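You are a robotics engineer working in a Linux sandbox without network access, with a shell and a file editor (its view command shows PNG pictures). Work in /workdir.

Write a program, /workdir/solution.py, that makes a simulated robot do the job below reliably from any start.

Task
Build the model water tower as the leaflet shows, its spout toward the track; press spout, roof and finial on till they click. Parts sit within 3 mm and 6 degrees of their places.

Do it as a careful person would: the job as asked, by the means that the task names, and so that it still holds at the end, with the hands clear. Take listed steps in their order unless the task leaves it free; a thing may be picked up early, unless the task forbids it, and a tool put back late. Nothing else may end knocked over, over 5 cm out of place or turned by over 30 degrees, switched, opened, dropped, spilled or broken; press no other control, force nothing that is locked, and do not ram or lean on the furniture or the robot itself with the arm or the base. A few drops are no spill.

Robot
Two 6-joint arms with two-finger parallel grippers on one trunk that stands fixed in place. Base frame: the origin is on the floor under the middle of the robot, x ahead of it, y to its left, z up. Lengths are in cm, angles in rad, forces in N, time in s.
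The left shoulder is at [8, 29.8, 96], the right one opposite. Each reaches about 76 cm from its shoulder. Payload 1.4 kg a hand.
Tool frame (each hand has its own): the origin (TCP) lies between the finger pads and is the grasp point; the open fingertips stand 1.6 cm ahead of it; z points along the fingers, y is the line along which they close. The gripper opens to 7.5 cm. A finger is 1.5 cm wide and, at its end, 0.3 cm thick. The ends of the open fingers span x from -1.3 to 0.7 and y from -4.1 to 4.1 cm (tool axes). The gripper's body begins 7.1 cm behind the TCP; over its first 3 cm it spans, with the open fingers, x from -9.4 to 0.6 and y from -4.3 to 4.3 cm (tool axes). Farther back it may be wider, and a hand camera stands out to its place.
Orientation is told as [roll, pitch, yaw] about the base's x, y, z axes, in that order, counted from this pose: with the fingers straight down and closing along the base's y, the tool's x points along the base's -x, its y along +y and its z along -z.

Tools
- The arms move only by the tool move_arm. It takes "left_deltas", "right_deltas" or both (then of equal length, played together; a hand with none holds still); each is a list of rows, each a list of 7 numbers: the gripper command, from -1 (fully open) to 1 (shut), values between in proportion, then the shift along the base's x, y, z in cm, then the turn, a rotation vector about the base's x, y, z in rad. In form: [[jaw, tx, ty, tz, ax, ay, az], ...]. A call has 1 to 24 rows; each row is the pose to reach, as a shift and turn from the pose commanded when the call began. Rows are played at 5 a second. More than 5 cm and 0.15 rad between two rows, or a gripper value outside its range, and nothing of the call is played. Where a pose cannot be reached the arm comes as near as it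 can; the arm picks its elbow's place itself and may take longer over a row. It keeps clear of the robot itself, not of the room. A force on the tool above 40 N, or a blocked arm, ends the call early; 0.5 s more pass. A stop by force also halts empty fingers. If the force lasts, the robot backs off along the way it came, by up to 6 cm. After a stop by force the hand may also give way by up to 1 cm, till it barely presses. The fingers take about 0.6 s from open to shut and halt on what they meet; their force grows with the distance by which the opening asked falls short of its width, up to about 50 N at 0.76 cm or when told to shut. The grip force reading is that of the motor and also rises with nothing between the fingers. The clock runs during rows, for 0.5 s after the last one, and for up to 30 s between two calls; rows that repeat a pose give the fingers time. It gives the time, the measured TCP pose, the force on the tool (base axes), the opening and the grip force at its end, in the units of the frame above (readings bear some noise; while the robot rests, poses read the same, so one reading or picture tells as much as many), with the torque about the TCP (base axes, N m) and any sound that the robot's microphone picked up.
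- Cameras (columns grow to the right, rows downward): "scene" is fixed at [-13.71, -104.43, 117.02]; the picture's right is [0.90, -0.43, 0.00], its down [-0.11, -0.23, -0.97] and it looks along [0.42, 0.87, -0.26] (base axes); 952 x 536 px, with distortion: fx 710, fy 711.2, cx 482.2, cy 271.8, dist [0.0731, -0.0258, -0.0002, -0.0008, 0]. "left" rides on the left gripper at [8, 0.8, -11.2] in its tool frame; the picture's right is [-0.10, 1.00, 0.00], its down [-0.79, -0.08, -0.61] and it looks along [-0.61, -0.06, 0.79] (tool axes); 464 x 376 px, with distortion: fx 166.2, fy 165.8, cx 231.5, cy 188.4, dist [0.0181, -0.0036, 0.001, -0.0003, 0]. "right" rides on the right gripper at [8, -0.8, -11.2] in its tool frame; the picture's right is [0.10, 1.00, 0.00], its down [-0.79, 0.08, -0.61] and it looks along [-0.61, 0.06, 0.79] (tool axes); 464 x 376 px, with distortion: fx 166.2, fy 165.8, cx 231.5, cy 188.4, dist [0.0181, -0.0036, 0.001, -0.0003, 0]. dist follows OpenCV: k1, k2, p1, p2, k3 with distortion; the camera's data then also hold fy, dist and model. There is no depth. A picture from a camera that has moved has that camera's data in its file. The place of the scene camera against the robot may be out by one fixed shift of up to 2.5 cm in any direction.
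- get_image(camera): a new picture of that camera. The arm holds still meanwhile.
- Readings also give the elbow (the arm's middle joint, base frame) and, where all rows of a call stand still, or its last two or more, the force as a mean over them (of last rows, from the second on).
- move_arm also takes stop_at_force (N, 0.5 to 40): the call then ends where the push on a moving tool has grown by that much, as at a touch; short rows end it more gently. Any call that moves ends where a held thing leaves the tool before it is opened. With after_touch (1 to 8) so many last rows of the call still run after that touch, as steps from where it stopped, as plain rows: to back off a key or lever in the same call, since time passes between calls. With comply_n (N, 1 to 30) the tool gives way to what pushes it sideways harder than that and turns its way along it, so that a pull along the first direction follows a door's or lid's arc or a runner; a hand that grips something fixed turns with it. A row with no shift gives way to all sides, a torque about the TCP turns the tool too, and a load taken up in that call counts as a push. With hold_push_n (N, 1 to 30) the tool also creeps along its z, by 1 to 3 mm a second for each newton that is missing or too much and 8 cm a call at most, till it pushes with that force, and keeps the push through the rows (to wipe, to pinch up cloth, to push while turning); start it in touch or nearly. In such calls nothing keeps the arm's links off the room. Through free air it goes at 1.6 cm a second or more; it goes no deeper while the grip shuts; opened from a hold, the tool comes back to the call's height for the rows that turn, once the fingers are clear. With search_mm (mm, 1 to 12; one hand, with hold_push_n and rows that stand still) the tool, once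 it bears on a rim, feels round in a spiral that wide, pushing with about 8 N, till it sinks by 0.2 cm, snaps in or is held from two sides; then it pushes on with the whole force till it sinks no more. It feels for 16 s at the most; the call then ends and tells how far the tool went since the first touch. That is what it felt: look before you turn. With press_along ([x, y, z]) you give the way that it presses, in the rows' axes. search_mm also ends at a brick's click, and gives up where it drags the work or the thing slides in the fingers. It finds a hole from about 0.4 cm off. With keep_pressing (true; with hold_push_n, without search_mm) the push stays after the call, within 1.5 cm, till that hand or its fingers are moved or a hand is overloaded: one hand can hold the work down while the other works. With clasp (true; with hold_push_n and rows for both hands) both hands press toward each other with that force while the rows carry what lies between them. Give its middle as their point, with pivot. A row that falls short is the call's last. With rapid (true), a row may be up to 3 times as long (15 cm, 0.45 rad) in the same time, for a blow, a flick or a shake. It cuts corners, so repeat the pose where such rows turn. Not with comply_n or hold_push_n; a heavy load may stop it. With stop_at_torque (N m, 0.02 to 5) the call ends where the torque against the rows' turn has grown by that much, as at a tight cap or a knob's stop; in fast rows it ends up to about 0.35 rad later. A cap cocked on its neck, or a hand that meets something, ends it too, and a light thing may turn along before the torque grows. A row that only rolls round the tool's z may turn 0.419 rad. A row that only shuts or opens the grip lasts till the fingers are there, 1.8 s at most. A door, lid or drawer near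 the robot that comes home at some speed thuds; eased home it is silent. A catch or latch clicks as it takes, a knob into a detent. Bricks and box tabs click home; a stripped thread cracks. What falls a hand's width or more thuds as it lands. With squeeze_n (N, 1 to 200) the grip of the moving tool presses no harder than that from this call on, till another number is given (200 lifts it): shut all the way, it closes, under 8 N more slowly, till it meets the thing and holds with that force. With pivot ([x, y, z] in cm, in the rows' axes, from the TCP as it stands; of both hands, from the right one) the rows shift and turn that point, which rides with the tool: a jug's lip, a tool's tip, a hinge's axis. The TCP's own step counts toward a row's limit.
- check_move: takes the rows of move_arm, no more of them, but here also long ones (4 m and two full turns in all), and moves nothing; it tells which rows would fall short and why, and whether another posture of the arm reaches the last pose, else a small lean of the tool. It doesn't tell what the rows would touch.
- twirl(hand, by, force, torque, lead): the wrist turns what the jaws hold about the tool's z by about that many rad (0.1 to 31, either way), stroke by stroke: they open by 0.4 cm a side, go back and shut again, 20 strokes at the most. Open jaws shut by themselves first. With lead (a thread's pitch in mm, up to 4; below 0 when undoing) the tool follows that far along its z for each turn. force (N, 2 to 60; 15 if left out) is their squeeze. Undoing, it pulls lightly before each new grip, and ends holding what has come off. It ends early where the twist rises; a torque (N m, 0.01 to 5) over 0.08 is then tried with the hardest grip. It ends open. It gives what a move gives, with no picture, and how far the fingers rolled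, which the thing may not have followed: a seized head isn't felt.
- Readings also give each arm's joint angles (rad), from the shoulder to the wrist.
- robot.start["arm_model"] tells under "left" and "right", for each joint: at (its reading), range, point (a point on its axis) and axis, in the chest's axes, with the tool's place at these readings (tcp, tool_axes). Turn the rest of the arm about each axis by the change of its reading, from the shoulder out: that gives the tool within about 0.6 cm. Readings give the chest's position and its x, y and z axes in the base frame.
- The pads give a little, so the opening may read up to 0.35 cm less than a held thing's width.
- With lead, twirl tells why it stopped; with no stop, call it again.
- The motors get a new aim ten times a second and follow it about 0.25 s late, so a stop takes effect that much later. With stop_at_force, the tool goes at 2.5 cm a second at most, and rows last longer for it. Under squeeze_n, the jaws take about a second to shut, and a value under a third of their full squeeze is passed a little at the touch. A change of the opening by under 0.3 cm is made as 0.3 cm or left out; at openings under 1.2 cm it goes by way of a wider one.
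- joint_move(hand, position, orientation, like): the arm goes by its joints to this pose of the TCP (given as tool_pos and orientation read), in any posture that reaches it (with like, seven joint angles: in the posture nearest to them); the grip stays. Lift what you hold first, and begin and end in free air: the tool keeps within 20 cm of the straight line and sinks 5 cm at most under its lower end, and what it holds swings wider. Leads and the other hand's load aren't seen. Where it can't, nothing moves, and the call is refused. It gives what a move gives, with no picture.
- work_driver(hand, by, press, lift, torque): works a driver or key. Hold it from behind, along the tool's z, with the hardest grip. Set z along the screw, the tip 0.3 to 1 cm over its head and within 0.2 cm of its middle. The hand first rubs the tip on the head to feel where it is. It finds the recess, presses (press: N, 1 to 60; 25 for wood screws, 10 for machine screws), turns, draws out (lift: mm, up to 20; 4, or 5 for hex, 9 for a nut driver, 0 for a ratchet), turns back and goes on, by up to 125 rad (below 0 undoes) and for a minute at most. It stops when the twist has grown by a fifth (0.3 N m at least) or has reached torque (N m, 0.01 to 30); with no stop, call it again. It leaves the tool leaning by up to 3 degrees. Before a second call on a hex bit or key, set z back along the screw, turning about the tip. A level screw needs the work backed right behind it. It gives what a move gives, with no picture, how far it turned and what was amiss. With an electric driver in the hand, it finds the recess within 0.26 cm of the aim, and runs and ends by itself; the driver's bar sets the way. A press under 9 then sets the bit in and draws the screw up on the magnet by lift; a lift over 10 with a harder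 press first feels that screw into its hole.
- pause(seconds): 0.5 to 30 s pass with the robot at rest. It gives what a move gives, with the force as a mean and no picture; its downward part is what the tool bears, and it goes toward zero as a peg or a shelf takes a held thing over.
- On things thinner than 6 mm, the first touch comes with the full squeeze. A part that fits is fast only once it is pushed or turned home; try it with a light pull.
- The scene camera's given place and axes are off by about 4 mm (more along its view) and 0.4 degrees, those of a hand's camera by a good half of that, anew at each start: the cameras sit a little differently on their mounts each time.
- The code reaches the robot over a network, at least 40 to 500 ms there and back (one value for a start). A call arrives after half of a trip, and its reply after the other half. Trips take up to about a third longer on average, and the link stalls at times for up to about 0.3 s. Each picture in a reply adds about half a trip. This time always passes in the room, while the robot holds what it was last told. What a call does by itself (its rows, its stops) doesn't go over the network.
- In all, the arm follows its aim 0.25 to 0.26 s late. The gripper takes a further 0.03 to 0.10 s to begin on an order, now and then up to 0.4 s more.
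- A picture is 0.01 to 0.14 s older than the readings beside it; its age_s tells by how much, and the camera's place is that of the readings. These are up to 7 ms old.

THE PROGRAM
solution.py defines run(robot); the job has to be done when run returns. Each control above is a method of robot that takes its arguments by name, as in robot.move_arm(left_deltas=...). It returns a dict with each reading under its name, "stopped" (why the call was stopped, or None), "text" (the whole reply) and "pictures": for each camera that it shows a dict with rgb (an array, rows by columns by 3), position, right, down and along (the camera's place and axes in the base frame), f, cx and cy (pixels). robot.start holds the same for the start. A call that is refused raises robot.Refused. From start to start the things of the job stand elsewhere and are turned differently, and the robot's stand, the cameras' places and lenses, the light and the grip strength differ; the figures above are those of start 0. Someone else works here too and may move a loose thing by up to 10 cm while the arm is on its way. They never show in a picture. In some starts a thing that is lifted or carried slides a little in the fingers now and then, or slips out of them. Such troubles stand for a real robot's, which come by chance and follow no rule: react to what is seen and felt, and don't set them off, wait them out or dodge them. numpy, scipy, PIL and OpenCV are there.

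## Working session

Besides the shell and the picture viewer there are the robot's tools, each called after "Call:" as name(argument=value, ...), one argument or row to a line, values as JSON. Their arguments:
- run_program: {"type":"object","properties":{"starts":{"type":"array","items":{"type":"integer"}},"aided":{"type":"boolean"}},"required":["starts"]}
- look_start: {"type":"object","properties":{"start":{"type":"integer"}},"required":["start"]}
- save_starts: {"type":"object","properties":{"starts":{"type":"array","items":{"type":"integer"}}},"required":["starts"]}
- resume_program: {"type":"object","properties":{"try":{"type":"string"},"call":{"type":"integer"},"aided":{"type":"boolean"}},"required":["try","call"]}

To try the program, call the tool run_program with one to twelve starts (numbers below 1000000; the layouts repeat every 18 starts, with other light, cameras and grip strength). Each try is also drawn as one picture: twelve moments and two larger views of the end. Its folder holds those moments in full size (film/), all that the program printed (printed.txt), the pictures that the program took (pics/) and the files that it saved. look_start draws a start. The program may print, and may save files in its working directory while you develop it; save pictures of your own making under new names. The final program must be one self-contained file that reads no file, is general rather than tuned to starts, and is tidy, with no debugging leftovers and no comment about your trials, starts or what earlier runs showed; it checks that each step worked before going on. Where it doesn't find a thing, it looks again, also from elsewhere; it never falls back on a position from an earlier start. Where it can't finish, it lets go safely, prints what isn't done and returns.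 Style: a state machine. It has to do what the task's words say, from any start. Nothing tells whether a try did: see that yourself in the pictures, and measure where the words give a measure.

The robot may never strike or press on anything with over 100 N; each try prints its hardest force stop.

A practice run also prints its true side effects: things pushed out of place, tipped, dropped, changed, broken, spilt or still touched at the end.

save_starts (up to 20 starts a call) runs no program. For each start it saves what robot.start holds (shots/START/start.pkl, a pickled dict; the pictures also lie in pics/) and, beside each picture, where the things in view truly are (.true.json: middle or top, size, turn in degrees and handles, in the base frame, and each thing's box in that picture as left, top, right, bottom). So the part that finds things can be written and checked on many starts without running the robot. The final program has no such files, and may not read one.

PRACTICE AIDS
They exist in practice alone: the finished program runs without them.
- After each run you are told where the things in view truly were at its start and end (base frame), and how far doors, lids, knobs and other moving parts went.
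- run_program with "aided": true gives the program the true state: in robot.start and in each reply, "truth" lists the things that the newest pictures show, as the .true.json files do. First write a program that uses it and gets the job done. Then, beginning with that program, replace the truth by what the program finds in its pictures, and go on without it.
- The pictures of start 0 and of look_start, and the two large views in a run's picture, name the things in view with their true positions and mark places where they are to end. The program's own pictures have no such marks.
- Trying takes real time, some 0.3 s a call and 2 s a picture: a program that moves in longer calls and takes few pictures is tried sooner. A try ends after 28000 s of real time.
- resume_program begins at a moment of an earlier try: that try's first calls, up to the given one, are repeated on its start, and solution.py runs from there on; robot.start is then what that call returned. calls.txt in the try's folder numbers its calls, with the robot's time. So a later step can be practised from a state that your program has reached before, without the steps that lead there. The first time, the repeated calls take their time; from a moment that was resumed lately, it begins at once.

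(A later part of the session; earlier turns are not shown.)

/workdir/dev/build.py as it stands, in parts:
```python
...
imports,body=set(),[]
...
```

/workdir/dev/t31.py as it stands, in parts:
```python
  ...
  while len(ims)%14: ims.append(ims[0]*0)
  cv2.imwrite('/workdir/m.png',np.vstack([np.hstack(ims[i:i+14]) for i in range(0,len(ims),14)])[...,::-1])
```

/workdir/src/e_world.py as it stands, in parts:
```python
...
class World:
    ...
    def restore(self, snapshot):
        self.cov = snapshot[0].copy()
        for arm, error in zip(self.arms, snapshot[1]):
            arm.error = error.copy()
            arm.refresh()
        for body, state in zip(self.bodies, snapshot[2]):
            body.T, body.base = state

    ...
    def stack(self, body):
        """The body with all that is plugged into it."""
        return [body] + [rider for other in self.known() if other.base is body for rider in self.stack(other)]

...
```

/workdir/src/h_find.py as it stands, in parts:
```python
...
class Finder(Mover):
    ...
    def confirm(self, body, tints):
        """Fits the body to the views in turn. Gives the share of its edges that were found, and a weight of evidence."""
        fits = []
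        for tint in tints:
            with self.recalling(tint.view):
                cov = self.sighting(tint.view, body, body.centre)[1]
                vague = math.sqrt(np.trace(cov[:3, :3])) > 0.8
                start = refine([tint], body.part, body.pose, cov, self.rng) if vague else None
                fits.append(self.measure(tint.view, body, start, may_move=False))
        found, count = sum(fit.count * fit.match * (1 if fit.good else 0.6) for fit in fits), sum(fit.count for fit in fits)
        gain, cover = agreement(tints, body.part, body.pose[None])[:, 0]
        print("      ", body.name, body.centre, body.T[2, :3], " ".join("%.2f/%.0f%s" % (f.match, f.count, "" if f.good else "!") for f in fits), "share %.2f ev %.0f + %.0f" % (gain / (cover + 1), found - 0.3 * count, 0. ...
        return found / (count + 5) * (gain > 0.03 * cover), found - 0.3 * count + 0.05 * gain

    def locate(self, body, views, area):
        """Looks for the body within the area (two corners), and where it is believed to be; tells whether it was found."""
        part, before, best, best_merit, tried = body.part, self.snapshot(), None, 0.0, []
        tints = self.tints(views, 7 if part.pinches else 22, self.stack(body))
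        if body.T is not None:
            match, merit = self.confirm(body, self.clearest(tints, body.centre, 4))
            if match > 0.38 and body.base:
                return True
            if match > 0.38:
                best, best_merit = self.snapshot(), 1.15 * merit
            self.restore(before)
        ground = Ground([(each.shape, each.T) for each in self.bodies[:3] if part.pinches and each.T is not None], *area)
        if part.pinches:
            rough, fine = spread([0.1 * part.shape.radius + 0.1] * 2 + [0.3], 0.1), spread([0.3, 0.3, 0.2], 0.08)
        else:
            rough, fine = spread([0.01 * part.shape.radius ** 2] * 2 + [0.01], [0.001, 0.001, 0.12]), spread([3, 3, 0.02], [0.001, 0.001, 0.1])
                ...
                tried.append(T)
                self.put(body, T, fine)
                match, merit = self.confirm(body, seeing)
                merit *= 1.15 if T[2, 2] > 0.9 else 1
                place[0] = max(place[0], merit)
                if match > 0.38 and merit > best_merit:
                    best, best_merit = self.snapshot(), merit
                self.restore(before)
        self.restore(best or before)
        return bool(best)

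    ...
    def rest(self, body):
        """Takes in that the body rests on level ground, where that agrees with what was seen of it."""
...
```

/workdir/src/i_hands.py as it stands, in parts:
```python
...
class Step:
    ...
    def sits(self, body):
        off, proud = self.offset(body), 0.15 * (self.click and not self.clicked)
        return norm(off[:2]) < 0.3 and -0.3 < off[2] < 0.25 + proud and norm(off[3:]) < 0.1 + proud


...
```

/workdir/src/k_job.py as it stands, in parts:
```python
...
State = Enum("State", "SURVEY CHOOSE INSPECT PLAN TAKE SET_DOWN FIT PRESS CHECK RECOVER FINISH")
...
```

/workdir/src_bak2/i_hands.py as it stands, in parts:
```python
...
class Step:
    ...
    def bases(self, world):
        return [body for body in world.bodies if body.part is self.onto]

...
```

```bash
# ----------------------------------------------------------------------------
JOINT_STIFFNESS = np.array([300, 355, 320, 15, 15, 12]) * 100.0  # N cm / rad
CLICK_FORCE = 32.0
OVERHANG = np.array([0, -2.5, 0])  # on the edge about which the platform tips under a load on the spout's peg


def backed(T, distance):
    return shifted(T, -distance * T[:3, 2])


def aims():
    """Where to aim a part beside its seat, try after try (cm, cm, rad of yaw): a widening spiral."""
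    yield from (np.zeros(3), np.zeros(3))
    for i in range(1, 15):
        yield np.r_[0.055 * math.sqrt(i) * np.array([math.cos(2.4 * i), math.sin(2.4 * i)]), 0.015 * (i % 3 - 1)]


class Hands(Finder):
    def glide(self, arm, command, fastest):
        start = arm.sent
        self.send(arm, eased(lambda s: between(start, command, s), fastest) + [command])

    def settle(self, arm, command):
        """Comes down to the command from a little above and from one side,
        which takes up the joints' play always the same way."""
        start, above = arm.sent, shifted(command, 0.25 * Z)
        aside = arm.kin.forward(arm.kin.inverse(above) + [0.007, 0, 0, 0, 0, 0])
        rows = [shifted(start, (above[2, 3] - start[2, 3]) * s * Z) for s in (0.5, 1) if start[2, 3] < above[2, 3] - 0.4]
        rows += eased(lambda s: between(rows[-1] if rows else start, aside, s), 0.8)
        self.send(arm, rows + [aside, above, shifted(command, 0.1 * Z), command, command])

    def unload(self, arm):
        self.glide(arm, shifted(arm.sent, max(arm.read[2, 3] - arm.sent[2, 3], 0) * Z), 0.5)

    def watch(self, arm, bodies, point, tools):
        """Brings the other arm's camera to where it sees the bodies near point from another side,
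        clear of this arm's tool poses to come."""
        other = self.other(arm)
        room = Room(self, other)
        for q in (arm.joints(T, -1) for T in tools):
            room.add_arm(arm, q, min(arm.width + 1.5, OPEN))
        eye = (tools[0] @ arm.mount)[:3, 3]
        blockers = [(hand_shape(round(arm.width, 1), True), tools[0])]
        T = self.viewpoint(room, bodies, point, [point - eye], (0.3, 0.55, 0.85), blockers)
        if T is None:
            self.park(other)
        else:
            self.travel(other, T, OPEN)

    def look_both(self, arm, bodies):
        views = [self.look(viewer, bodies) for viewer in (self.other(arm), arm)]
        for body in bodies:
            if absent(views, body):
                raise Outdated("the %s has slid" % body.name) if body.holder else Missing(body)
        return views

    def keep_to(self, hold, tool):
        off = gap(hold.tool, tool)
        if norm(off[:3]) > 0.7 or norm(off[3:]) > 0.15:
            raise Outdated("the plan for the %s hand is out of date" % hold.arm.name)

    def reach(self, body, hold, opening):
        """Brings the open fingers to the hold, steering by the hand's pictures."""
        arm = hold.arm

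        def goal():
            return body.pose @ hold.twin @ hold.grip

        def check():
            if absent([self.look(arm, [body])], body):
                raise Missing(body)
            self.keep_to(hold, goal())

        self.travel(arm, backed(goal(), STAND_OFF), opening)
        check()
        self.straight(arm, backed(goal(), 1.5))
        check()
        for _ in range(3):
            self.glide(arm, nudged(arm.sent, gap(arm.tool, goal())), 0.6)
            check()
            print("  grasp error", gap(arm.tool, goal()))  #DBG
            if norm(gap(arm.tool, goal())[:3]) < 0.12:
                break

    def pinch(self, body, hold):
        arm = hold.arm
        self.set_jaws(arm, 0, squeeze_n=15)
        self.set_jaws(arm, 0, squeeze_n=200)
        print("  shut", arm.width, hold.width, arm.force)  #DBG
        if not -0.4 < arm.width - hold.width < 0.2 or arm.width < 0.05:
            self.withdraw(arm, max(hold.opening, arm.width + 0.6))
            self.loosen(body, body.leeway)
            raise Trouble("the fingers did not shut on the %s as they should" % body.name)

    def withdraw(self, arm, opening):
        self.set_jaws(arm, opening)
        self.glide(arm, backed(arm.sent, STAND_OFF), 0.7)

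    def take(self, body, hold):
        arm = hold.arm
        self.reach(body, hold, hold.opening)
        held = inv(arm.tool) @ body.pose
        closing = (hold.twin @ hold.grip)[:3, 1]
        centred = pose(turn_onto(held[:3, :3] @ closing, Y)) @ held
        centred[1, 3] -= apply(centred @ hold.twin, hold.grip[:3, 3])[1]
        self.pinch(body, hold)
        self.put(body, centred, spread([0.12, 0.05, 0.12], [0.02, 0.04, 0.02]), arm)
        self.glide(arm, shifted(arm.sent, hold.spot.entry), 0.5)
        return self.look(arm, [body])

    def release(self, body, opening):
        arm = body.holder
        self.unload(arm)
        self.let_go(body)
        self.loosen(body, spread(0.08, 0.03))
        self.withdraw(arm, opening)

    def set_down(self, body, hold):
        arm = hold.arm

        def tool(height):
            return shifted(hold.spot.T, height * Z) @ hold.twin @ inv(body.T)

        self.travel(arm, tool(2.5))
        self.look(arm, [body])
        self.keep_to(hold, tool(0))
        self.straight(arm, tool(0.6))
        self.look(arm, [body])
        self.settle(arm, nudged(arm.sent, gap(arm.tool, tool(0.25))))
        self.glide(arm, nudged(arm.sent, gap(arm.tool, tool(-0.3))), 0.15)
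        print("  lowered", gap(arm.sent, arm.read)[:3], arm.force, gap(tool(0), arm.tool))  #DBG
        self.release(body, hold.opening)

    def push(self, arm, point, most):
        """Bears straight down at point, harder and harder, till a click is heard; then eases off.
        Each joint is commanded as far beyond its place as it gives under that force."""
        start, snaps = arm.read, self.snaps

        def command(force):
            q = arm.kin.inverse(shifted(start, min(arm.read[2, 3] - start[2, 3], 0) * Z))
            points, axes, _ = arm.chain(q)
            return arm.kin.forward(q - force * np.cross(axes, point - points)[:, 2] / JOINT_STIFFNESS)

        for force in np.arange(4, most + 1, 4):
            self.glide(arm, command(force), 0.4)
            drift = gap(start, arm.read)
            print("     push", force, arm.force, drift)  #DBG
            if self.snaps > snaps or arm.force[2] > most or norm(drift[:2]) > 0.6 or drift[2] < -1.8:
                break
        self.glide(arm, command(0), 0.5)

    def peck(self, arm, step, free):
        """Lowers the held part, which has so much free way to the joint's mouth; tells whether it went in."""
        hover, level = arm.sent, arm.read[2, 3]
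        for over in (0.15, 0.4, 0.7):
            self.glide(arm, shifted(hover, -(free + over) * Z), 0.5)
            sunk = level - free - arm.read[2, 3]
            print("     over", over, "sunk %.2f" % sunk, arm.force)  #DBG
            if sunk > 0.3:
                self.glide(arm, shifted(hover, -(free + step.mouth + 0.3) * Z), 0.4)
                sunk = level - free - arm.read[2, 3]
                print("     home sunk %.2f" % sunk, arm.force)  #DBG
                return sunk > step.mouth - 0.25 - 0.1 * step.click
        return False

    def peck_lightly(self, arm, step, free):
        """The same over the platform's overhang, which gives way unfelt: there the pictures tell of a touch."""
        body, platform, hover = arm.load, step.bases[0], arm.sent
        tipping = carry(platform.centre - apply(platform.T, OVERHANG)) @ np.r_[0, 0, 0, platform.T[:3, 0]]
        level = platform.T
        for over in np.arange(0.05, step.mouth + 0.2, 0.12):
            self.glide(arm, shifted(hover, -(free + over) * Z), 0.2)
            self.loosen(platform, 0.06 ** 2 * np.outer(tipping, tipping))
            self.look_both(arm, [platform, body])
            tipped, sunk = gap(level, platform.T)[3:] @ tipping[3:], step.mouth - step.offset(body)[2]
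            print("     over %.2f sunk %.2f tipped %.3f" % (over, sunk, tipped), arm.force)  #DBG
            if tipped > 0.05 or sunk > step.mouth - 0.25:
                break
        self.loosen(platform, (0.01 + tipped ** 2) * np.outer(tipping, tipping))
        self.tie(platform, None, level, spread(0.1, [0.01, 0.01, 0.03]))
        return sunk > 0.3

    def fit(self, body, hold, step):
        """Brings the held body over its seat, puts it in and lets go of it."""
        arm, both = hold.arm, step.bases + [body]

        def tool(shift, aim=np.zeros(3)):
            return nudged(step.seat, np.r_[shift + np.r_[aim[:2], 0], 0, 0, aim[2]]) @ hold.twin @ inv(body.T)

        def above(height, aim=np.zeros(3)):
            return tool((step.mouth + height) * Z, aim)

        self.travel(arm, tool(step.entry))
        self.watch(arm, both, step.seat[:3, 3] + step.mouth * Z, [above(0.3), backed(tool(0 * Z), STAND_OFF)])
        self.look_both(arm, both)
        self.keep_to(hold, tool(0 * Z))
        self.straight(arm, above(0.9))
        self.look_both(arm, both)
        self.settle(arm, nudged(arm.sent, gap(arm.tool, above(0.45))))
        self.look_both(arm, both)
        hover, last = nudged(arm.sent, gap(arm.tool, above(0.25))), np.zeros(3)
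        for aim in aims():
            hover = nudged(hover, gap(above(0.25, last), above(0.25, aim)))
            for _ in range(5):
                self.settle(arm, hover)
                self.look_both(arm, both)
                self.keep_to(hold, tool(0 * Z))
                lack = gap(arm.tool, above(0.25, aim))
                hover, last = nudged(hover, 0.6 * lack), aim
                print("  hover", aim, step.offset(body))  #DBG
                if norm(step.offset(body)[:2] - aim[:2]) < 0.08:
                    break
            peck = self.peck_lightly if step.part is SPOUT else self.peck
            went_in = peck(arm, step, step.offset(body)[2] - step.mouth)
            self.loosen(body, spread(0.02, 0.006))
            self.loosen(self.footing, SLID / 100)
            if went_in:
                break
        else:
            self.straight(arm, above(1.5))
            raise Trouble("the %s does not go in" % body.name)
        if step.click and step.part is not SPOUT and arm.tool[2, 2] < -0.85:
            self.push(arm, body.centre, CLICK_FORCE)
        self.release(body, hold.opening)

    def press(self, body, hold):
        """Presses a fitted body home."""
        arm, straddle = hold.arm, body.part is SPOUT
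        opening = hold.width if straddle else hold.opening
        self.reach(body, hold, opening)
        if straddle:
            self.glide(arm, shifted(arm.sent, -0.5 * Z), 0.2)
            self.push(arm, apply(body.T, [0, 1.4, 2.3]), CLICK_FORCE + 4)
        else:
            self.pinch(body, hold)
            self.push(arm, body.centre, CLICK_FORCE)
        self.withdraw(arm, opening)
        self.loosen(body, spread([0.03, 0.03, 0.12], 0.03))
EOF
cat > src/k_job.py <<'EOF'
from i_hands import *
from enum import Enum

# ----------------------------------------------------------------------------
# The state machine
# ----------------------------------------------------------------------------
State = Enum("State", "SURVEY CHOOSE INSPECT PLAN TAKE SET_DOWN FIT PRESS CHECK RECOVER FINISH")
MOST_TROUBLES = 14
MOST_PRESSES = 4


class Builder(Hands):
    """Each state has a method of its name that does its work and gives the next state."""

    def __init__(self, robot):
        super().__init__(robot)
        self.steps = leaflet_steps(self)
        self.step = self.body = self.holds = self.trouble = None
        self.failed, self.troubles, self.presses, self.surveys = [], 0, 0, 0
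        self.lost, self.upright = set(self.bodies), 0.0

    def build(self, state=State.SURVEY):
        while state:
            self.entering(state)  #DBG
            try:
                state = getattr(self, "on_" + state.name.lower())()
            except Trouble as trouble:
                print("%s: %s" % (state.name.lower(), trouble))
                self.trouble, self.troubles = trouble, self.troubles + (0.5 if isinstance(trouble, Outdated) else 1)
                state = State.RECOVER if self.troubles <= MOST_TROUBLES else State.FINISH

    def on_survey(self):
        """Looks the whole table over and finds what is not where it was believed to be."""
        views = []
        if not self.surveys:
            for arm in self.arms:
                views.append(self.photograph(arm))
                self.measure_fingers(views[-1])
        self.surveys += 1
        views += self.overview(self.surveys > 1)
        for body in self.bodies[:4]:
            self.review(body, views, ((22, -48), (85, 52)))
        for view in views:
            with self.recalling(view):
                for body in self.known(self.bodies[3:]):
                    self.measure(view, body, may_move=False)
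        if self.lost & set(self.bodies[:3]):
            raise Trouble("the footing and both racks must be found first")
        right, left = self.trestle_rack.T[1, 3], self.tank_rack.T[1, 3]
        self.wall = left + 31
        for body in sorted(self.bodies[4:], key=lambda body: -body.shape.radius * (body.part is not CASING or 0.7)):
            homes = [self.trestle_rack.T @ home for home in HOMES.get(body.part, [])]
            homes = [T for T in homes if all(norm((other.pose - T)[:3, 3]) > 1 for other in self.known())]
            if body.T is None and homes:
                self.plug(body, self.trestle_rack, homes[0], spread(0.1, 0.02))
            self.review(body, views, ((20, right - 18), (68, left + 22)))
        if self.lost - {self.leaflet} and self.surveys == 1:
            return State.SURVEY
        return State.CHOOSE

    def review(self, body, views, area):
        """Checks that the body is where it was; if not, looks for it, and takes what is plugged into it along."""
        if body.holder:
            return
        if body not in self.lost:
            fits = []
            for view in sorted(views, key=lambda view: norm(view.T[:3, 3] - body.centre))[:4]:
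                with self.recalling(view):
                    fits.append(self.measure(view, body, may_move=not body.base))
            if any(fit.good for fit in fits) or max(fit.count for fit in fits) < 15:
                return
        before, riders = self.snapshot(), [(rider, inv(body.T) @ rider.T) for rider in self.stack(body)[1:]]
        for rider, _ in riders:
            rider.T = None
        if self.locate(body, views, area):
            self.lost.discard(body)
            for rider, T in riders:
                self.plug(rider, rider.base, body.T @ T, spread(0.05, 0.01))
            if body.part is CASING and not body.base:
                self.upright = 0.0
        elif riders or any(step.body is body for step in self.steps):
            self.restore(before)
        else:
            body.T, body.base = None, None
            self.lost.add(body)

    def on_choose(self):
        """Picks the first step that is not done, and the body for it."""
        for step in self.steps:
            if step.body and not step.body.base:
                step.body, step.clicked = None, False
        step = next((step for step in self.steps if not step.done), None)
        if step is None:
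            return State.FINISH
        if step is not self.step:
            self.step, self.failed, self.presses = step, [], 0
        held = next((arm.load for arm in self.arms if arm.load), None)
        spare = [body for body in self.bodies if body.part is step.part and all(body is not s.body for s in self.steps)]
        self.body = held or step.body or min(spare, key=lambda body: body.T is None)
        if self.body.T is None:
            raise Missing(self.body)
        return State.PLAN if held else State.PRESS if step.body else State.INSPECT

    def on_inspect(self):
        """Takes a close look at the body and its neighbours."""
        body, views = self.body, []
        for _ in range(2):
            views.append(self.close_view([body], body.centre, views))
        reach = 2 + body.shape.radius
        if not self.locate(body, views, (body.centre[:2] - reach, body.centre[:2] + reach)):
            raise Missing(body)
        self.lost.discard(body)
        if not body.base:
            self.rest(body)
        for other in self.known([body] + self.bodies[:4]):
            for view in views if norm(other.centre - body.centre) < 12 and not other.base else []:
                with self.recalling(view):
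                    self.measure(view, other)
        if body.part is CASING:
            self.tell_ends(body, views)
        return State.PLAN

    def tell_ends(self, casing, views):
        """Looks at the casing from more sides till it is clear which end is its foot."""
        self.upright += 0.5 * casing.T[2, 2] + sum(self.siding(view, casing) for view in views)
        while abs(self.upright) < 2 and len(views) < 6:
            views.append(self.close_view([casing], casing.centre, views[-2:], (0.4, 0.6) if abs(casing.T[2, 2]) > 0.7 else (1.0, 1.3), [casing]))
            self.upright += self.siding(views[-1], casing)
        print("      upright", self.upright, casing.T[:3, 2])  #DBG
        if self.upright < 0:
            self.reframe(casing, pose(rot(np.pi * X), casing.shape.high[2] * Z))
            self.upright = -self.upright

    def on_plan(self):
        body, step = self.body, self.step
        plan = Plan(self, body, self.failed, grips_of(body.part))
        self.holds = plan.to_seat(step.seat, step.entry) if body.part is step.part else None
        self.seated_next = bool(self.holds) and len(self.holds) == 2
        if self.holds is None:
            self.holds = plan.to_station()
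            self.troubles += 1
        if self.holds is None or self.troubles > MOST_TROUBLES:
            raise Trouble("there is no way to move the %s" % body.name)
        print("   plan", [(h.arm.name, h.tool[:3, 3].round(1), h.tool[:3, 2].round(2), h.width, h.opening) for h in self.holds], getattr(plan, "cost", None))  #DBG
        return State.TAKE if not body.holder else State.FIT if self.seated_next else State.SET_DOWN

    def attempt(self, action, hold, *more):
        """Does the action with the hold, which is shunned from then on if it goes wrong."""
        try:
            return action(self.body, hold, *more)
        except Trouble as trouble:
            if type(trouble) is Trouble:
                self.failed.append(hold)
            raise

    def on_take(self):
        self.attempt(self.take, self.holds[0])
        return State.PLAN

    def on_set_down(self):
        self.attempt(self.set_down, self.holds[1])
        return State.CHOOSE

    def on_fit(self):
        snaps = self.snaps
        self.attempt(self.fit, self.holds[1], self.step)
        self.step.body, self.body.base, self.step.clicked = self.body, self.step.bases[0], self.snaps > snaps
        return State.CHECK

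    def on_press(self):
        holds = Plan(self, self.body, self.failed, press_grips(self.body.part)).in_place()
        if holds is None or self.presses == MOST_PRESSES:
            print("the %s was not heard to click" % self.body.name)
            self.step.clicked = True
            return State.CHOOSE
        snaps = self.snaps
        self.holds = holds
        print("   plan", [(h.arm.name, h.tool[:3, 3].round(1), h.tool[:3, 2].round(2), h.width, h.opening) for h in self.holds[:1]])  #DBG
        try:
            self.attempt(self.press, holds[0])
        finally:
            self.step.clicked = self.snaps > snaps
        self.presses += 1
        self.failed.append(holds[0])
        return State.CHECK

    def on_check(self):
        """Looks whether the body sits in its seat; if it does not, it counts as loose again."""
        step, body, arm = self.step, self.body, self.holds[0].arm
        both = step.bases + [body]
        views = [self.look(viewer, both) for viewer in (self.other(arm), arm)]
        print("  check", step.offset(body))  #DBG
        while not (seen(views, body) and step.sits(body)) and len(views) < 5:
            self.loosen(body, ROCKED)
            views.append(self.close_view(both, body.centre, views[-2:], (0.3, 0.55, 0.85), both))
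            print("  check", step.offset(body))  #DBG
        if not seen(views, body):
            body.base = None
            raise Missing(body)
        if not step.sits(body):
            body.base = None
            raise Trouble("the %s does not sit in its place" % body.name)
        self.tie(body, body.base, nudged(body.T, -step.offset(body)), spread([0.05, 0.05, 0.12], 0.03))
        return State.CHOOSE

    def on_recover(self):
        """Gets the hands out of whatever they are near."""
        if isinstance(self.trouble, Missing):
            self.lost.add(self.trouble.body)
        for arm in self.arms:
            arm.sent = arm.read
            if Room(self, arm, [arm.load]).clearance(arm.q, arm.width, self.load_of(arm)) < 0.8:
                if arm.load:
                    self.glide(arm, shifted(arm.sent, 1.5 * Z), 0.5)
                else:
                    self.withdraw(arm, arm.width + 0.6)
        return State.SURVEY if self.lost - {self.leaflet} else State.CHOOSE

    def on_finish(self):
        """Sets down what a hand still holds, takes both hands clear, and tells what is not done."""
        for arm in self.arms:
            try:
                if arm.load:
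                    holds = Plan(self, arm.load, [], grips_of(arm.load.part)).to_station()
                    if holds:
                        self.set_down(arm.load, holds[1])
                self.park(arm)
            except Trouble as trouble:
                print("finish: %s" % trouble)
        undone = [step.part.name for step in self.steps if not step.done]
        print("not done: " + ", ".join(undone) if undone else "the water tower is built")


def run(robot):
    Builder(robot).build()
EOF
cat > dev/dbg.py <<'EOF'
# ---- development only: logging, overlays, checkpoints
import pickle, os, time, sys, traceback
np.set_printoptions(precision=3, suppress=True, linewidth=200)
TRUE={'water tower footing':'footing','trestle parts rack':'trestle rack','tank parts rack':'tank rack','frost casing':'frost casing','trestle bent':'bent','tank platform':'platform','water tank':'tank','tank roof':'roof','roof finial':'finial','water spout':'spout','tower ladder':'ladder','water tower leaflet':'leaflet'}
class Rec:
    def __init__(s,r): s._r=r; s.start=r.start; s.n=0; s.truth={}
    def __getstate__(s): return dict(n=s.n,truth=s.truth)
    def __getattr__(s,name):
        if name.startswith('_'): raise AttributeError(name)
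        f=getattr(s._r,name)
        def g(**kw):
            r=f(**kw); s.n+=1
            for line in r.get('text','').split('\n'):
                if 'heard' in line.lower() or (r.get('stopped') and ':' not in line[:25]): print('   #%d TEXT'%s.n,line)
            for t in r.get('truth') or []:
                k=TRUE.get(t['name'],t['name']); old=s.truth.get(k); c=np.array(t['centre'])
                held=any(a.load and a.load.name==k for a in s.world.arms)
                if old is not None and k!='bent' and not held and not old[1] and norm(c-old[0])>.45: print('   #%d TRUE MOVE'%s.n,k,old[0],c,t['yaw'],t['tilt'])
                s.truth[k]=(c,held,t['yaw'],t['tilt'])
            return r
        return g
def overlay(view,fits,bodies,px=300):
    pts=np.vstack([apply(b.pose,b.shape.vertices) for b in bodies[-1:]]); uv=view.project(pts)
    m=(uv.max(0)+uv.min(0))/2; h=int(min(150,(uv.max(0)-uv.min(0)).max()*.6+22)); sc=px/(2*h)
    M=np.array([[-sc,0,px/2+sc*m[0]],[0,-sc,px/2+sc*m[1]]])
    im=cv2.warpAffine(view.rgb.astype(np.uint8),M,(px,px),flags=cv2.INTER_CUBIC); raw=im.copy()
    for b,f in fits.items():
        if not hasattr(f,'edges'): continue
        for uv,t in zip(view.project(apply(f.T,f.edges.local))@M[:,:2].T+M[:,2],f.trust): cv2.circle(im,tuple(int(v) for v in np.rint(uv*16)),14,(0,255,0) if t>0.5 else (255,255,0) if t>.2 else (255,0,255),-1,cv2.LINE_AA,4)
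    return im,raw
_look,_photo=World.look,World.photograph
def look(self,arm,focus=()):
    v=_look(self,arm,focus); n=arm.robot.n; v.T=arm.camera
    print('   #%d look %s'%(n,arm.name[0]),' '.join('%s[%s%.2f/%.0f%s]'%(b.name[-6:] if b.part.pinches else b.name[:3],'' if f.good else '!',f.match,f.count,' s%.0f'%f.surprise if getattr(f,'surprise',0)>9 else '') for b,f in v.fits.items() if f.count))
    if focus:
        im,raw=overlay(v,v.fits,list(focus)); cv2.putText(im,'%d%s'%(n,arm.name[0]),(4,18),0,0.6,(255,255,0),2)
        os.makedirs('o',exist_ok=True); cv2.imwrite('o/%04d.jpg'%n,np.hstack([im,raw])[...,::-1],[1,90])
    return v
World.look=look
PARTS={p.name:p for p in list(globals().values()) if isinstance(p,Part)}
G=globals()
class Pk(pickle.Pickler):
    def persistent_id(s,o):
        if isinstance(o,Part): return ('p',o.name)
        if isinstance(o,Shape):
            for p in PARTS.values():
                if p.shape is o: return ('s',p.name)
        if isinstance(o,type) and G.get(o.__name__) is o and o.__module__==Part.__module__: return ('c',o.__name__)
        if isinstance(o,Plan): return ('n',None)
class Up(pickle.Unpickler):
    def persistent_load(s,i): return None if i[0]=='n' else G[i[1]] if i[0]=='c' else PARTS[i[1]] if i[0]=='p' else PARTS[i[1]].shape
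def entering(self,state):
    rec=self.arms[0].robot
    print('== %d %s %s  cpu %.0f'%(rec.n,state.name,self.body.name if self.body else '',time.process_time()))
    if state.name in ('PLAN','CHOOSE') and self.body and self.body.T is not None and self.body.name in rec.truth and not self.body.holder and self.body.name!='bent':
        t=rec.truth[self.body.name]; print('      truth',t[0],t[2:],'est',self.body.centre,'%.0f %.0f'%(np.degrees(yaw_of(self.body.T)),np.degrees(angle(self.body.T[:3,2],Z))))
    if state.name in ('SURVEY','CHOOSE','PLAN','FIT','CHECK','RECOVER'):
        tr=self.trouble; self.trouble=None if state.name!='RECOVER' or isinstance(tr,Missing) else tr
        with open('ck%04d.pkl'%rec.n,'wb') as f: Pk(f).dump((self,state.name if state.name!='RECOVER' else 'SURVEY'))
        self.trouble=tr
    sys.stdout.flush()
Builder.entering=entering
def _hold_state(s): return {k:v for k,v in s.__dict__.items()}
def _spot_state(s): return dict(T=s.T,entry=s.entry)
Spot.__getstate__=_spot_state
def run(robot):
    if RESUME:
        w,state=Up(open(RESUME,'rb')).load(); rec=w.arms[0].robot; rec._r=robot; rec.start=robot.start; state=State[state]
    else:
        rec=Rec(robot); w=Builder(rec); state=State.SURVEY
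    rec.world=w
    if STOP:
        old=Builder.entering
        def ent(self,state):
            old(self,state)
            if state.name=='CHOOSE' and sum(s.done for s in self.steps)>=STOP: raise KeyboardInterrupt
        Builder.entering=ent
    try: w.build(state)
    except KeyboardInterrupt: print('stopped for the test')
EOF
cat > dev/build.py <<'EOF'
"""python dev/build.py [final | RUN@CALL] [stop=N] : writes solution.py"""
import sys,glob,re
args=sys.argv[1:]; final='final' in args
imports,body=set(),[]
for f in sorted(glob.glob('/workdir/src/[a-z]_*.py')):
    out=[]
    for line in open(f).read().split('\n'):
        if re.match(r'from [a-z]_\w+ import \*',line): continue
        if re.match(r'(import|from) \w',line): imports.add(line); continue
        if line.endswith('#DBG') and final: continue
        out.append(line)
    body.append('\n'.join(out).strip('\n'))
std=sorted((i for i in imports if not re.search('cv2|numpy|scipy',i)),key=lambda i:(i.startswith('from'),i)); third=sorted(imports-set(std),key=lambda i:(i.startswith('from'),i))
text=open('/workdir/src/head.txt').read()+'\n'.join(std)+'\n\n'+'\n'.join(third)+'\n\n'+'\n\n\n'.join(body)+'\n'
if not final:
    res=next((a for a in args if '@' in a),None); stop=next((int(a[5:]) for a in args if a.startswith('stop=')),0)
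    if res: r,c=res.split('@'); res=glob.glob('/workdir/runs/%s*'%r)[0]+'/ck%04d.pkl'%int(c)
    text+='\nRESUME=%r\nSTOP=%r\n'%(res,stop)+open('/workdir/dev/dbg.py').read()
open(next((a[4:] for a in args if a.startswith('out=')),'/workdir/solution.py'),'w').write(text)
EOF
cat > src/head.txt <<'EOF'
"""Builds the model water tower with two arms, guided by the cameras on the hands.

The readings of the arms are some millimetres off, far more than the joints of the kit allow. So the program keeps
shape models of all parts, fits their edges to each picture, and feeds the fits to one Kalman filter that estimates
the poses of the parts together with the errors of both arms. A state machine (Builder, at the end) goes through
the leaflet's steps: find the part, plan the grips, take it, fit it, press it home, check it, recover if need be.
"""
EOF
python dev/build.py && python -c "
import solution as s
print([len(s.press_grips(p)) for p in (s.SPOUT,s.ROOF,s.FINIAL)],[len(s.grips_of(p)) for p in (s.FINIAL,s.TANK,s.ROOF,s.LADDER)])
print(s.press_grips(s.SPOUT)[6])"
```

```text
[26, 51, 79] [217, 186, 180, 1256]
(array([[ 1.   ,  0.   ,  0.   ,  0.   ],
       [ 0.   , -0.894, -0.447,  3.821],
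       [ 0.   ,  0.447, -0.894,  3.367],
       [ 0.   ,  0.   ,  0.   ,  1.   ]]), 6.783614129124338, np.float64(0.0))
```

```bash
cd /workdir && python - <<'EOF'
def sub(path, old, new, count=1):
    s=open(path).read(); assert old in s, (path, old); open(path,'w').write(s.replace(old,new,count))
sub('src/k_job.py','''        self.lost.discard(body)
        if not body.base:
            self.rest(body)
''','''        self.lost.discard(body)
        if self.step.sits(body):
            self.step.body, body.base = body, self.step.bases[0]
            return State.CHOOSE
        if not body.base:
            self.rest(body)
''')
s=open('src/h_find.py').read()
s=s.replace('''        print("      ", body.name, body.centre, body.T[2, :3], " ".join("%.2f/%.0f%s" % (f.match, f.count, "" if f.good else "!") for f in fits), "share %.2f ev %.0f + %.0f" % (gain / (cover + 1), found - 0.3 * count, 0.05 * gain))  #DBG
''','''        self.notes.append((round(found - 0.3 * count + 0.05 * gain), body.name, body.centre, body.T[:3, 2], " ".join("%.2f/%.0f%s" % (f.match, f.count, "" if f.good else "!") for f in fits)))  #DBG
''')
s=s.replace('''        tints = self.tints(views, 7 if part.pinches else 22, self.stack(body))
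''','''        self.notes = []  #DBG
        tints = self.tints(views, 7 if part.pinches else 22, self.stack(body))
''')
s=s.replace('''            if match > 0.38 and body.base:
''','''            print("      believed", *self.notes[0])  #DBG
            if match > 0.38 and body.base:
''')
s=s.replace('''        self.restore(best or before)
''','''        [print("      found" if best else "      NOT found", *note) for note in sorted(self.notes, key=lambda n: -n[0])[:2]]  #DBG
        self.restore(best or before)
''')
open('src/h_find.py','w').write(s)
EOF
python dev/build.py stop=2
```

```text
(no output)
```

Call:
run_program(
  starts=[0,2],
  aided=true,
)

```text
start 0: the program ran to its end; ended at 204 s after 127 calls; force stops 0; side effects: none; picture: runs/019_start0/film.png
truly, at the start (base frame, cm): water tower footing middle [56.7, 13.3, 73.0], turned -81.0 degrees; frost casing middle [36.3, -27.0, 73.0], turned -117.0 degrees; trestle bent middle [42.5, -8.5, 76.6], turned -90.0 degrees; trestle bent middle [52.5, -8.5, 76.6], turned -90.0 degrees; tank platform middle [42.0, 38.1, 74.2], turned -98.0 degrees; water tank middle [51.0, 43.3, 75.1], turned -146.0 degrees; tower ladder middle [52.5, -18.5, 79.2], turned -90.0 degrees; water spout middle [53.1, 29.2, 73.2], turned -66.0 degrees; tank roof middle [37.9, 26.2, 74.3], turned 69.0 degrees; roof finial middle [51.3, 37.0, 73.2], turned 170.0 degrees; tank parts rack middle [47.5, 36.6, 72.8], turned -84.0 degrees; trestle parts rack middle [47.5, -13.0, 72.8], turned -90.0 degrees
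truly, at the end (base frame, cm): water tower footing middle [56.7, 13.3, 73.0], turned -81.0 degrees; frost casing middle [58.5, 13.6, 76.7], turned -172.0 degrees; trestle bent middle [42.5, -8.5, 76.6], turned -90.0 degrees; trestle bent middle [56.4, 13.2, 77.0], turned -81.0 degrees; tank platform middle [42.0, 38.1, 74.2], turned -98.0 degrees; water tank middle [51.0, 43.3, 75.1], turned -146.0 degrees; tower ladder middle [52.5, -18.5, 79.2], turned -90.0 degrees; water spout middle [53.1, 29.2, 73.2], turned -66.0 degrees; tank roof middle [37.9, 26.2, 74.3], turned 69.0 degrees; roof finial middle [51.3, 37.0, 73.2], turned 170.0 degrees; trestle parts rack middle [47.5, -13.0, 72.8], turned -90.0 degrees; water tower leaflet middle [79.4, 8.5, 85.3], turned -96.0 degrees; tank parts rack middle [47.5, 36.6, 72.8], turned -84.0 degrees
st casing  cpu 63
   #79 look l tan[0.89/9] foo[0.76/244] casing[0.77/54]
   #80 look r foo[0.50/320 s10] casing[0.77/81 s20]
  check [ 0.007  0.037 -0.026  0.003  0.005  0.013]
== 80 CHOOSE frost casing  cpu 63
      truth [58.5 13.6 76.7] (-172.0, 0) est [58.502 14.079 76.601] -81 0
== 80 INSPECT bent  cpu 63
   #83 look r tre[0.76/120] foo[0.66/239]
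   #85 look r tre[0.71/153] foo[0.78/94]
      believed 189 bent [52.584 -8.089 76.562] [0.006 0.003 1.   ] 0.71/84 0.68/193
== 85 PLAN bent  cpu 64
   plan [('left', array([52.3, -8.1, 79.9]), array([ 0.58,  0.  , -0.81]), np.float64(5.2), np.float64(6.9)), ('left', array([56. , 13.7, 80.3]), array([ 0.58,  0.09, -0.81]), np.float64(5.2), np.float64(6.9))] 0.4694136809575718
== 85 TAKE bent  cpu 64
   #91 look l tre[0.77/160] foo[0.75/276] bent[0.72/196]
   #93 look l tre[0.74/153] foo[0.75/259] bent[0.67/218]
   #95 look l tre[0.71/141] foo[0.76/245] bent[0.64/233]
  grasp error [-0.166  0.038 -0.188  0.007  0.003 -0.005]
   #97 look l tre[0.68/142] foo[0.75/244] bent[0.67/233]
  grasp error [ 0.003 -0.135  0.169 -0.004 -0.003 -0.001]
   #99 look l tre[0.67/137] foo[0.76/244] bent[0.67/234]
  grasp error [-0.013 -0.125  0.213 -0.002 -0.001 -0.003]
  shut 5.08 5.2 [-4.6  3.6 -0.2]
   #103 look l tre[0.78/133] foo[0.78/261] bent[0.63/246]
== 103 PLAN bent  cpu 64
   plan [('left', array([52.3, -8. , 82.3]), array([ 0.58,  0.  , -0.81]), np.float64(5.08), None), ('left', array([56.3, 13.7, 80.3]), array([ 0.57,  0.09, -0.82]), np.float64(5.08), np.float64(6.78))] 0.22648757818869422
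== 103 FIT bent  cpu 64
   #108 look r tre[0.85/30] foo[0.70/211] bent[!0.38/73]
   #109 look l foo[0.74/229] tan[0.80/52] bent[0.46/252]
   #111 look r tre[0.85/30] foo[0.71/210] bent[0.49/77]
   #112 look l foo[0.71/226] tan[0.78/47] bent[0.48/253]
   #114 look r tre[0.85/30] foo[0.64/207] bent[0.47/75]
   #115 look l foo[0.76/211] tan[0.80/47] bent[0.44/253]
   #117 look r tre[0.89/30] foo[0.70/202] bent[0.50/76]
   #118 look l foo[0.72/215] tan[0.81/48] bent[0.47/255 s17]
  hover [0. 0. 0.] [-0.074 -0.024  0.917 -0.005  0.007 -0.003]
     over 0.15 sunk 0.06 [ 1.8 -1.2  0.3]
     over 0.4 sunk 0.25 [-0.2 -0.3  1.7]
     over 0.7 sunk 0.55 [-0.2 -1.   0.9]
     home sunk 0.81 [-4.4  1.8  4.1]
== 125 CHECK bent  cpu 66
   #126 look r tre[0.88/30] foo[0.72/201] bent[0.56/78]
   #127 look l foo[0.63/260] tan[0.82/56] bent[0.52/200]
  check [ 0.04  -0.036  0.019 -0.002  0.007 -0.014]
== 127 CHOOSE bent  cpu 66
stopped for the test

start 2: the program ran to its end; ended at 181 s after 124 calls; force stops 0; side effects: none; picture: runs/019_start2/film.png
truly, at the start (base frame, cm): water tower footing middle [40.4, -8.3, 73.0], turned -103.0 degrees; frost casing middle [37.8, -33.9, 76.1], turned 97.0 degrees; trestle bent middle [37.5, -28.5, 76.6], turned -90.0 degrees; trestle bent middle [47.5, -28.5, 76.6], turned -90.0 degrees; tank platform middle [40.8, 22.8, 74.4], turned 88.0 degrees; water tank middle [52.8, 18.1, 75.1], turned -106.0 degrees; tower ladder middle [47.5, -38.5, 79.2], turned -90.0 degrees; water spout middle [47.0, 21.6, 73.2], turned -126.0 degrees; tank roof middle [39.6, 5.6, 74.2], turned 79.0 degrees; trestle parts rack middle [42.5, -33.0, 72.8], turned -90.0 degrees; tank parts rack middle [45.5, 15.0, 72.8], turned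 -106.0 degrees
truly, at the end (base frame, cm): water tower footing middle [40.4, -8.3, 73.0], turned -103.0 degrees; frost casing middle [42.2, -8.7, 76.7], turned -103.0 degrees; trestle bent middle [37.5, -28.5, 76.6], turned -90.0 degrees; trestle bent middle [40.1, -8.2, 77.0], turned -103.0 degrees; tank platform middle [40.8, 22.8, 74.4], turned 88.0 degrees; water tank middle [52.8, 18.1, 75.1], turned -106.0 degrees; tower ladder middle [47.5, -38.5, 79.2], turned -90.0 degrees; water spout middle [47.0, 21.6, 73.2], turned -126.0 degrees; tank roof middle [39.6, 5.6, 74.2], turned 79.0 degrees; tank parts rack middle [45.5, 15.0, 72.8], turned -106.0 degrees; trestle parts rack middle [42.5, -33.0, 72.8], turned -90.0 degrees; water tower leaflet middle [71.2, -1.0, 85.3], turned -89.0 degrees
ng[0.63/50]
  hover [0. 0. 0.] [-0.008  0.07   1.087  0.002  0.     0.007]
     over 0.15 sunk 0.08 [-0.5  0.3  1.4]
     over 0.4 sunk 0.35 [-0.5  0.9  0.8]
     home sunk 0.71 [-0.4  0.2  5.6]
== 80 CHECK frost casing  cpu 60
   #81 look l tan[0.53/49] foo[0.56/269] casing[0.68/46]
   #82 look r foo[0.73/367] casing[0.43/44]
  check [-0.012  0.068  0.073  0.021  0.011  0.004]
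== 82 CHOOSE frost casing  cpu 60
      truth [42.2 -8.7 76.7] (-103.0, 0) est [42.225 -8.711 76.693] 167 1
== 82 INSPECT bent  cpu 60
   #85 look r tre[0.57/164] foo[0.70/93 s10]
   #88 look r tre[0.73/94] foo[0.61/183]
      believed 208 bent [ 47.497 -28.594  76.515] [0.009 0.    1.   ] 0.53/141 0.63/193
== 88 PLAN bent  cpu 61
   plan [('right', array([ 47.5, -28.6,  79.9]), array([-0.01, -0.  , -1.  ]), np.float64(5.2), np.float64(6.9)), ('right', array([40.2, -8.2, 80.4]), array([ 0.,  0., -1.]), np.float64(5.2), np.float64(6.9))] 5.525064290005789e-05
== 88 TAKE bent  cpu 61
   #91 look r tre[0.73/188] foo[0.86/246] bent[0.49/113]
   #93 look r tre[0.80/172] foo[0.85/232] bent[0.49/126]
   #95 look r tre[0.75/167] foo[0.85/209] bent[0.50/139]
  grasp error [ 0.021 -0.002 -0.041 -0.002 -0.002  0.004]
  shut 5.09 5.2 [0.2 0.  0.8]
   #99 look r tre[0.79/159] foo[0.86/243] bent[0.49/153]
== 99 PLAN bent  cpu 61
   plan [('right', array([ 47.6, -28.6,  82.3]), array([-0.01,  0.  , -1.  ]), np.float64(5.09), None), ('right', array([40.2, -8.2, 80.3]), array([-0.02,  0.  , -1.  ]), np.float64(5.09), np.float64(6.79))] 0.00019152535670347246
== 99 FIT bent  cpu 61
   #105 look l tan[0.77/11] foo[0.73/232 s15] bent[0.58/79]
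   #106 look r foo[0.54/246] tan[0.86/58] bent[0.48/151]
   #108 look l tan[0.73/12] foo[0.73/228] bent[0.50/82]
   #109 look r foo[0.76/276] tan[0.81/69] bent[!0.39/153 s13]
   #111 look l tan[0.72/12] foo[0.74/227] bent[0.44/77]
   #112 look r foo[0.79/234 s17] tan[0.83/64] bent[!0.40/151]
   #114 look l tan[0.74/12] foo[0.73/225] bent[!0.38/88]
   #115 look r foo[0.78/276] tan[0.82/63] bent[!0.39/152]
  hover [0. 0. 0.] [-0.07   0.023  1.076 -0.003 -0.001  0.   ]
     over 0.15 sunk 0.01 [-0.5  0.1  0. ]
     over 0.4 sunk 0.11 [ 0.5 -0.7  4.3]
     over 0.7 sunk 0.66 [-4.6 -1.9  0.9]
     home sunk 0.81 [-0.1  0.8  4.4]
== 122 CHECK bent  cpu 63
   #123 look l tan[0.73/12] foo[0.76/225] bent[0.49/94]
   #124 look r foo[0.82/296] tan[0.87/61] bent[!0.40/114 s18]
  check [ 0.178 -0.005  0.073  0.014 -0.003 -0.058]
== 124 CHOOSE bent  cpu 63
stopped for the test
```

```bash
cd /workdir && cat > dev/ov.py <<'EOF'
"""python dev/ov.py RUN_startS a b [raw] | python dev/ov.py RUN n,n,n [raw]"""
import sys,glob,cv2,numpy as np
d=sorted(glob.glob('/workdir/runs/%s'%sys.argv[1].replace('_','_start')+('' if '_' in sys.argv[1] else '*')))[0]; raw='raw' in sys.argv
want=set(map(int,sys.argv[2].split(','))) if ',' in sys.argv[2] else set(range(int(sys.argv[2]),int(sys.argv[3])+1))
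ims=[cv2.imread(f) for f in sorted(glob.glob(d+'/o/*.jpg')) if int(f[-8:-4]) in want]
if not raw: ims=[i[:,:i.shape[1]//2] for i in ims]
c=min(len(ims),2 if raw else 5)
while len(ims)%c: ims.append(ims[0]*0)
cv2.imwrite('/workdir/m.png',np.vstack([np.hstack(ims[i:i+c]) for i in range(0,len(ims),c)]))
EOF
python dev/ov.py 019_2 95,111,112,123 raw; cp m.png m1.png; python dev/ov.py 019_0 97,112 raw; python -c "
import cv2,numpy as np
cv2.imwrite('m.png',np.vstack([cv2.imread('m1.png'),cv2.imread('m.png')]))"; grep -n "siding\|upright\|rest \|believed\|found" runs/019_start0/printed.txt | head -50 | cut -c1-150; ls runs/019_start0/pics | head -5
```

```text
2:      found 1229 footing [56.306 13.235 72.985] [ 0. -0.  1.] 0.76/299 0.76/291 0.75/229 0.76/106 0.82/203 0.71/206 0.75/181 0.53/49 0.65/91 0.56/28
3:      found 1225 footing [56.373 13.259 72.988] [ 0. -0.  1.] 0.76/291 0.76/298 0.82/203 0.71/207 0.75/179 0.76/106 0.53/49 0.65/92 0.75/229 0.56/27
4:      found 2134 trestle rack [ 47.523 -13.173  72.8  ] [ 0.001 -0.     1.   ] 0.66/217 0.71/238 0.74/204 0.64/210 0.72/286 0.68/137 0.67/309 0.68/2
5:      found 863 trestle rack [ 44.543 -11.576  72.798] [0.002 0.002 1.   ] 0.09/241! 0.72/286! 0.71/238! 0.65/206! 0.68/230! 0.67/290! 0.68/139! 0.2
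6:      found 1152 tank rack [47.423 36.575 72.805] [ 0.001 -0.     1.   ] 0.58/132 0.61/124 0.53/174 0.54/166 0.37/119! 0.90/35 0.85/58 0.87/35 0.00/
7:      found 1149 tank rack [47.386 36.619 72.801] [0. 0. 1.] 0.62/124 0.58/132 0.54/165 0.53/174 0.85/58 0.65/114 0.91/35 0.87/35 0.00/0! 0.37/119!
8:      found 4432 leaflet [ 27.328 -32.     85.197] [0.001 0.002 1.   ] 0.05/31! 0.11/56! 0.18/50! 0.06/9! 0.00/0! 0.00/0! 0.00/0! 0.00/0! 0.00/0! 0.
9:      found 1018 leaflet [78.596  8.852 85.217] [-0.  0.  1.] 0.69/79 0.86/24 0.66/96 0.62/113 0.68/45! 0.64/117! 0.83/30! 0.96/30 0.72/54 0.90/32
10:      believed 134 ladder [ 52.528 -18.646  79.167] [ 0.005 -0.001  1.   ] 0.54/141 0.60/120 0.48/125 0.59/117
11:      found 129 platform [41.825 38.056 74.151] [ 0.023 -0.219  0.976] 0.73/109 0.67/76 0.72/97
12:      found 102 platform [41.853 38.255 73.24 ] [-0.084  0.249 -0.965] 0.71/71 0.70/52 0.73/70
13:      believed 141 bent [52.426 -8.624 76.54 ] [ 0.011 -0.     1.   ] 0.69/115 0.53/91 0.60/109 0.45/88
14:      believed 160 bent [42.413 -8.634 76.576] [ 0.001 -0.     1.   ] 0.57/111 0.65/84 0.65/94 0.57/96
15:      found 146 tank [51.139 43.692 74.998] [0.016 0.013 1.   ] 0.69/117 0.65/53 0.77/85
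16:      found 145 tank [50.933 43.246 75.003] [0.014 0.001 1.   ] 0.69/117 0.67/55 0.86/49
17:      found 91 roof [37.831 26.397 74.218] [0.002 0.002 1.   ] 0.55/58 0.63/76 0.72/43
18:      found 69 roof [37.796 26.398 72.958] [-0.006 -0.006 -1.   ] 0.41/73! 0.52/97 0.70/47
19:      found 65 spout [53.136 29.497 73.168] [-0.722 -0.692  0.032] 0.76/41 0.71/66 0.66/44
20:      found 36 spout [52.538 28.938 74.004] [ 0.023  0.023 -0.999] 0.44/31 0.64/59 0.57/36
21:      found 120 frost casing [ 36.465 -26.5    72.938] [0.241 0.969 0.052] 0.95/48 0.69/90 0.59/41
22:      found 106 frost casing [ 36.118 -26.684  73.024] [-0.265 -0.964  0.008] 0.92/59! 0.71/90 0.61/41
23:      found 18 finial [51.428 37.47  73.178] [-0.433 -0.9    0.045] 0.58/19 0.50/14 0.68/18
24:      found 13 finial [51.605 37.867 73.298] [ 0.709  0.701 -0.071] 0.48/18 0.49/13 0.55/18
29:      believed 171 frost casing [ 36.435 -26.662  72.978] [0.262 0.965 0.002] 0.70/98 0.64/95
30:      found 181 frost casing [ 36.477 -26.83   73.006] [ 0.27   0.963 -0.011] 0.71/98 0.64/95
31:      found 175 frost casing [ 36.482 -26.83   73.004] [-0.27  -0.963  0.011] 0.72/98 0.64/95
32:      rest frost casing [ 0.     0.     0.022 -0.     0.005  0.   ] 0.17512012428705628
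33:      siding [0.059 0.01 ] [ 44. 109.]
34:      siding [0.09  0.018] [112.  51.]
36:      siding [0.08  0.012] [148.  61.]
38:      siding [0.082 0.008] [ 69. 144.]
39:      upright -2.14410654386219 [ 0.27   0.962 -0.038]
88:      believed 189 bent [52.584 -8.089 76.562] [0.006 0.003 1.   ] 0.71/84 0.68/193
000_left.json
000_left.png
000_right.json
000_right.png
000_scene.json
```

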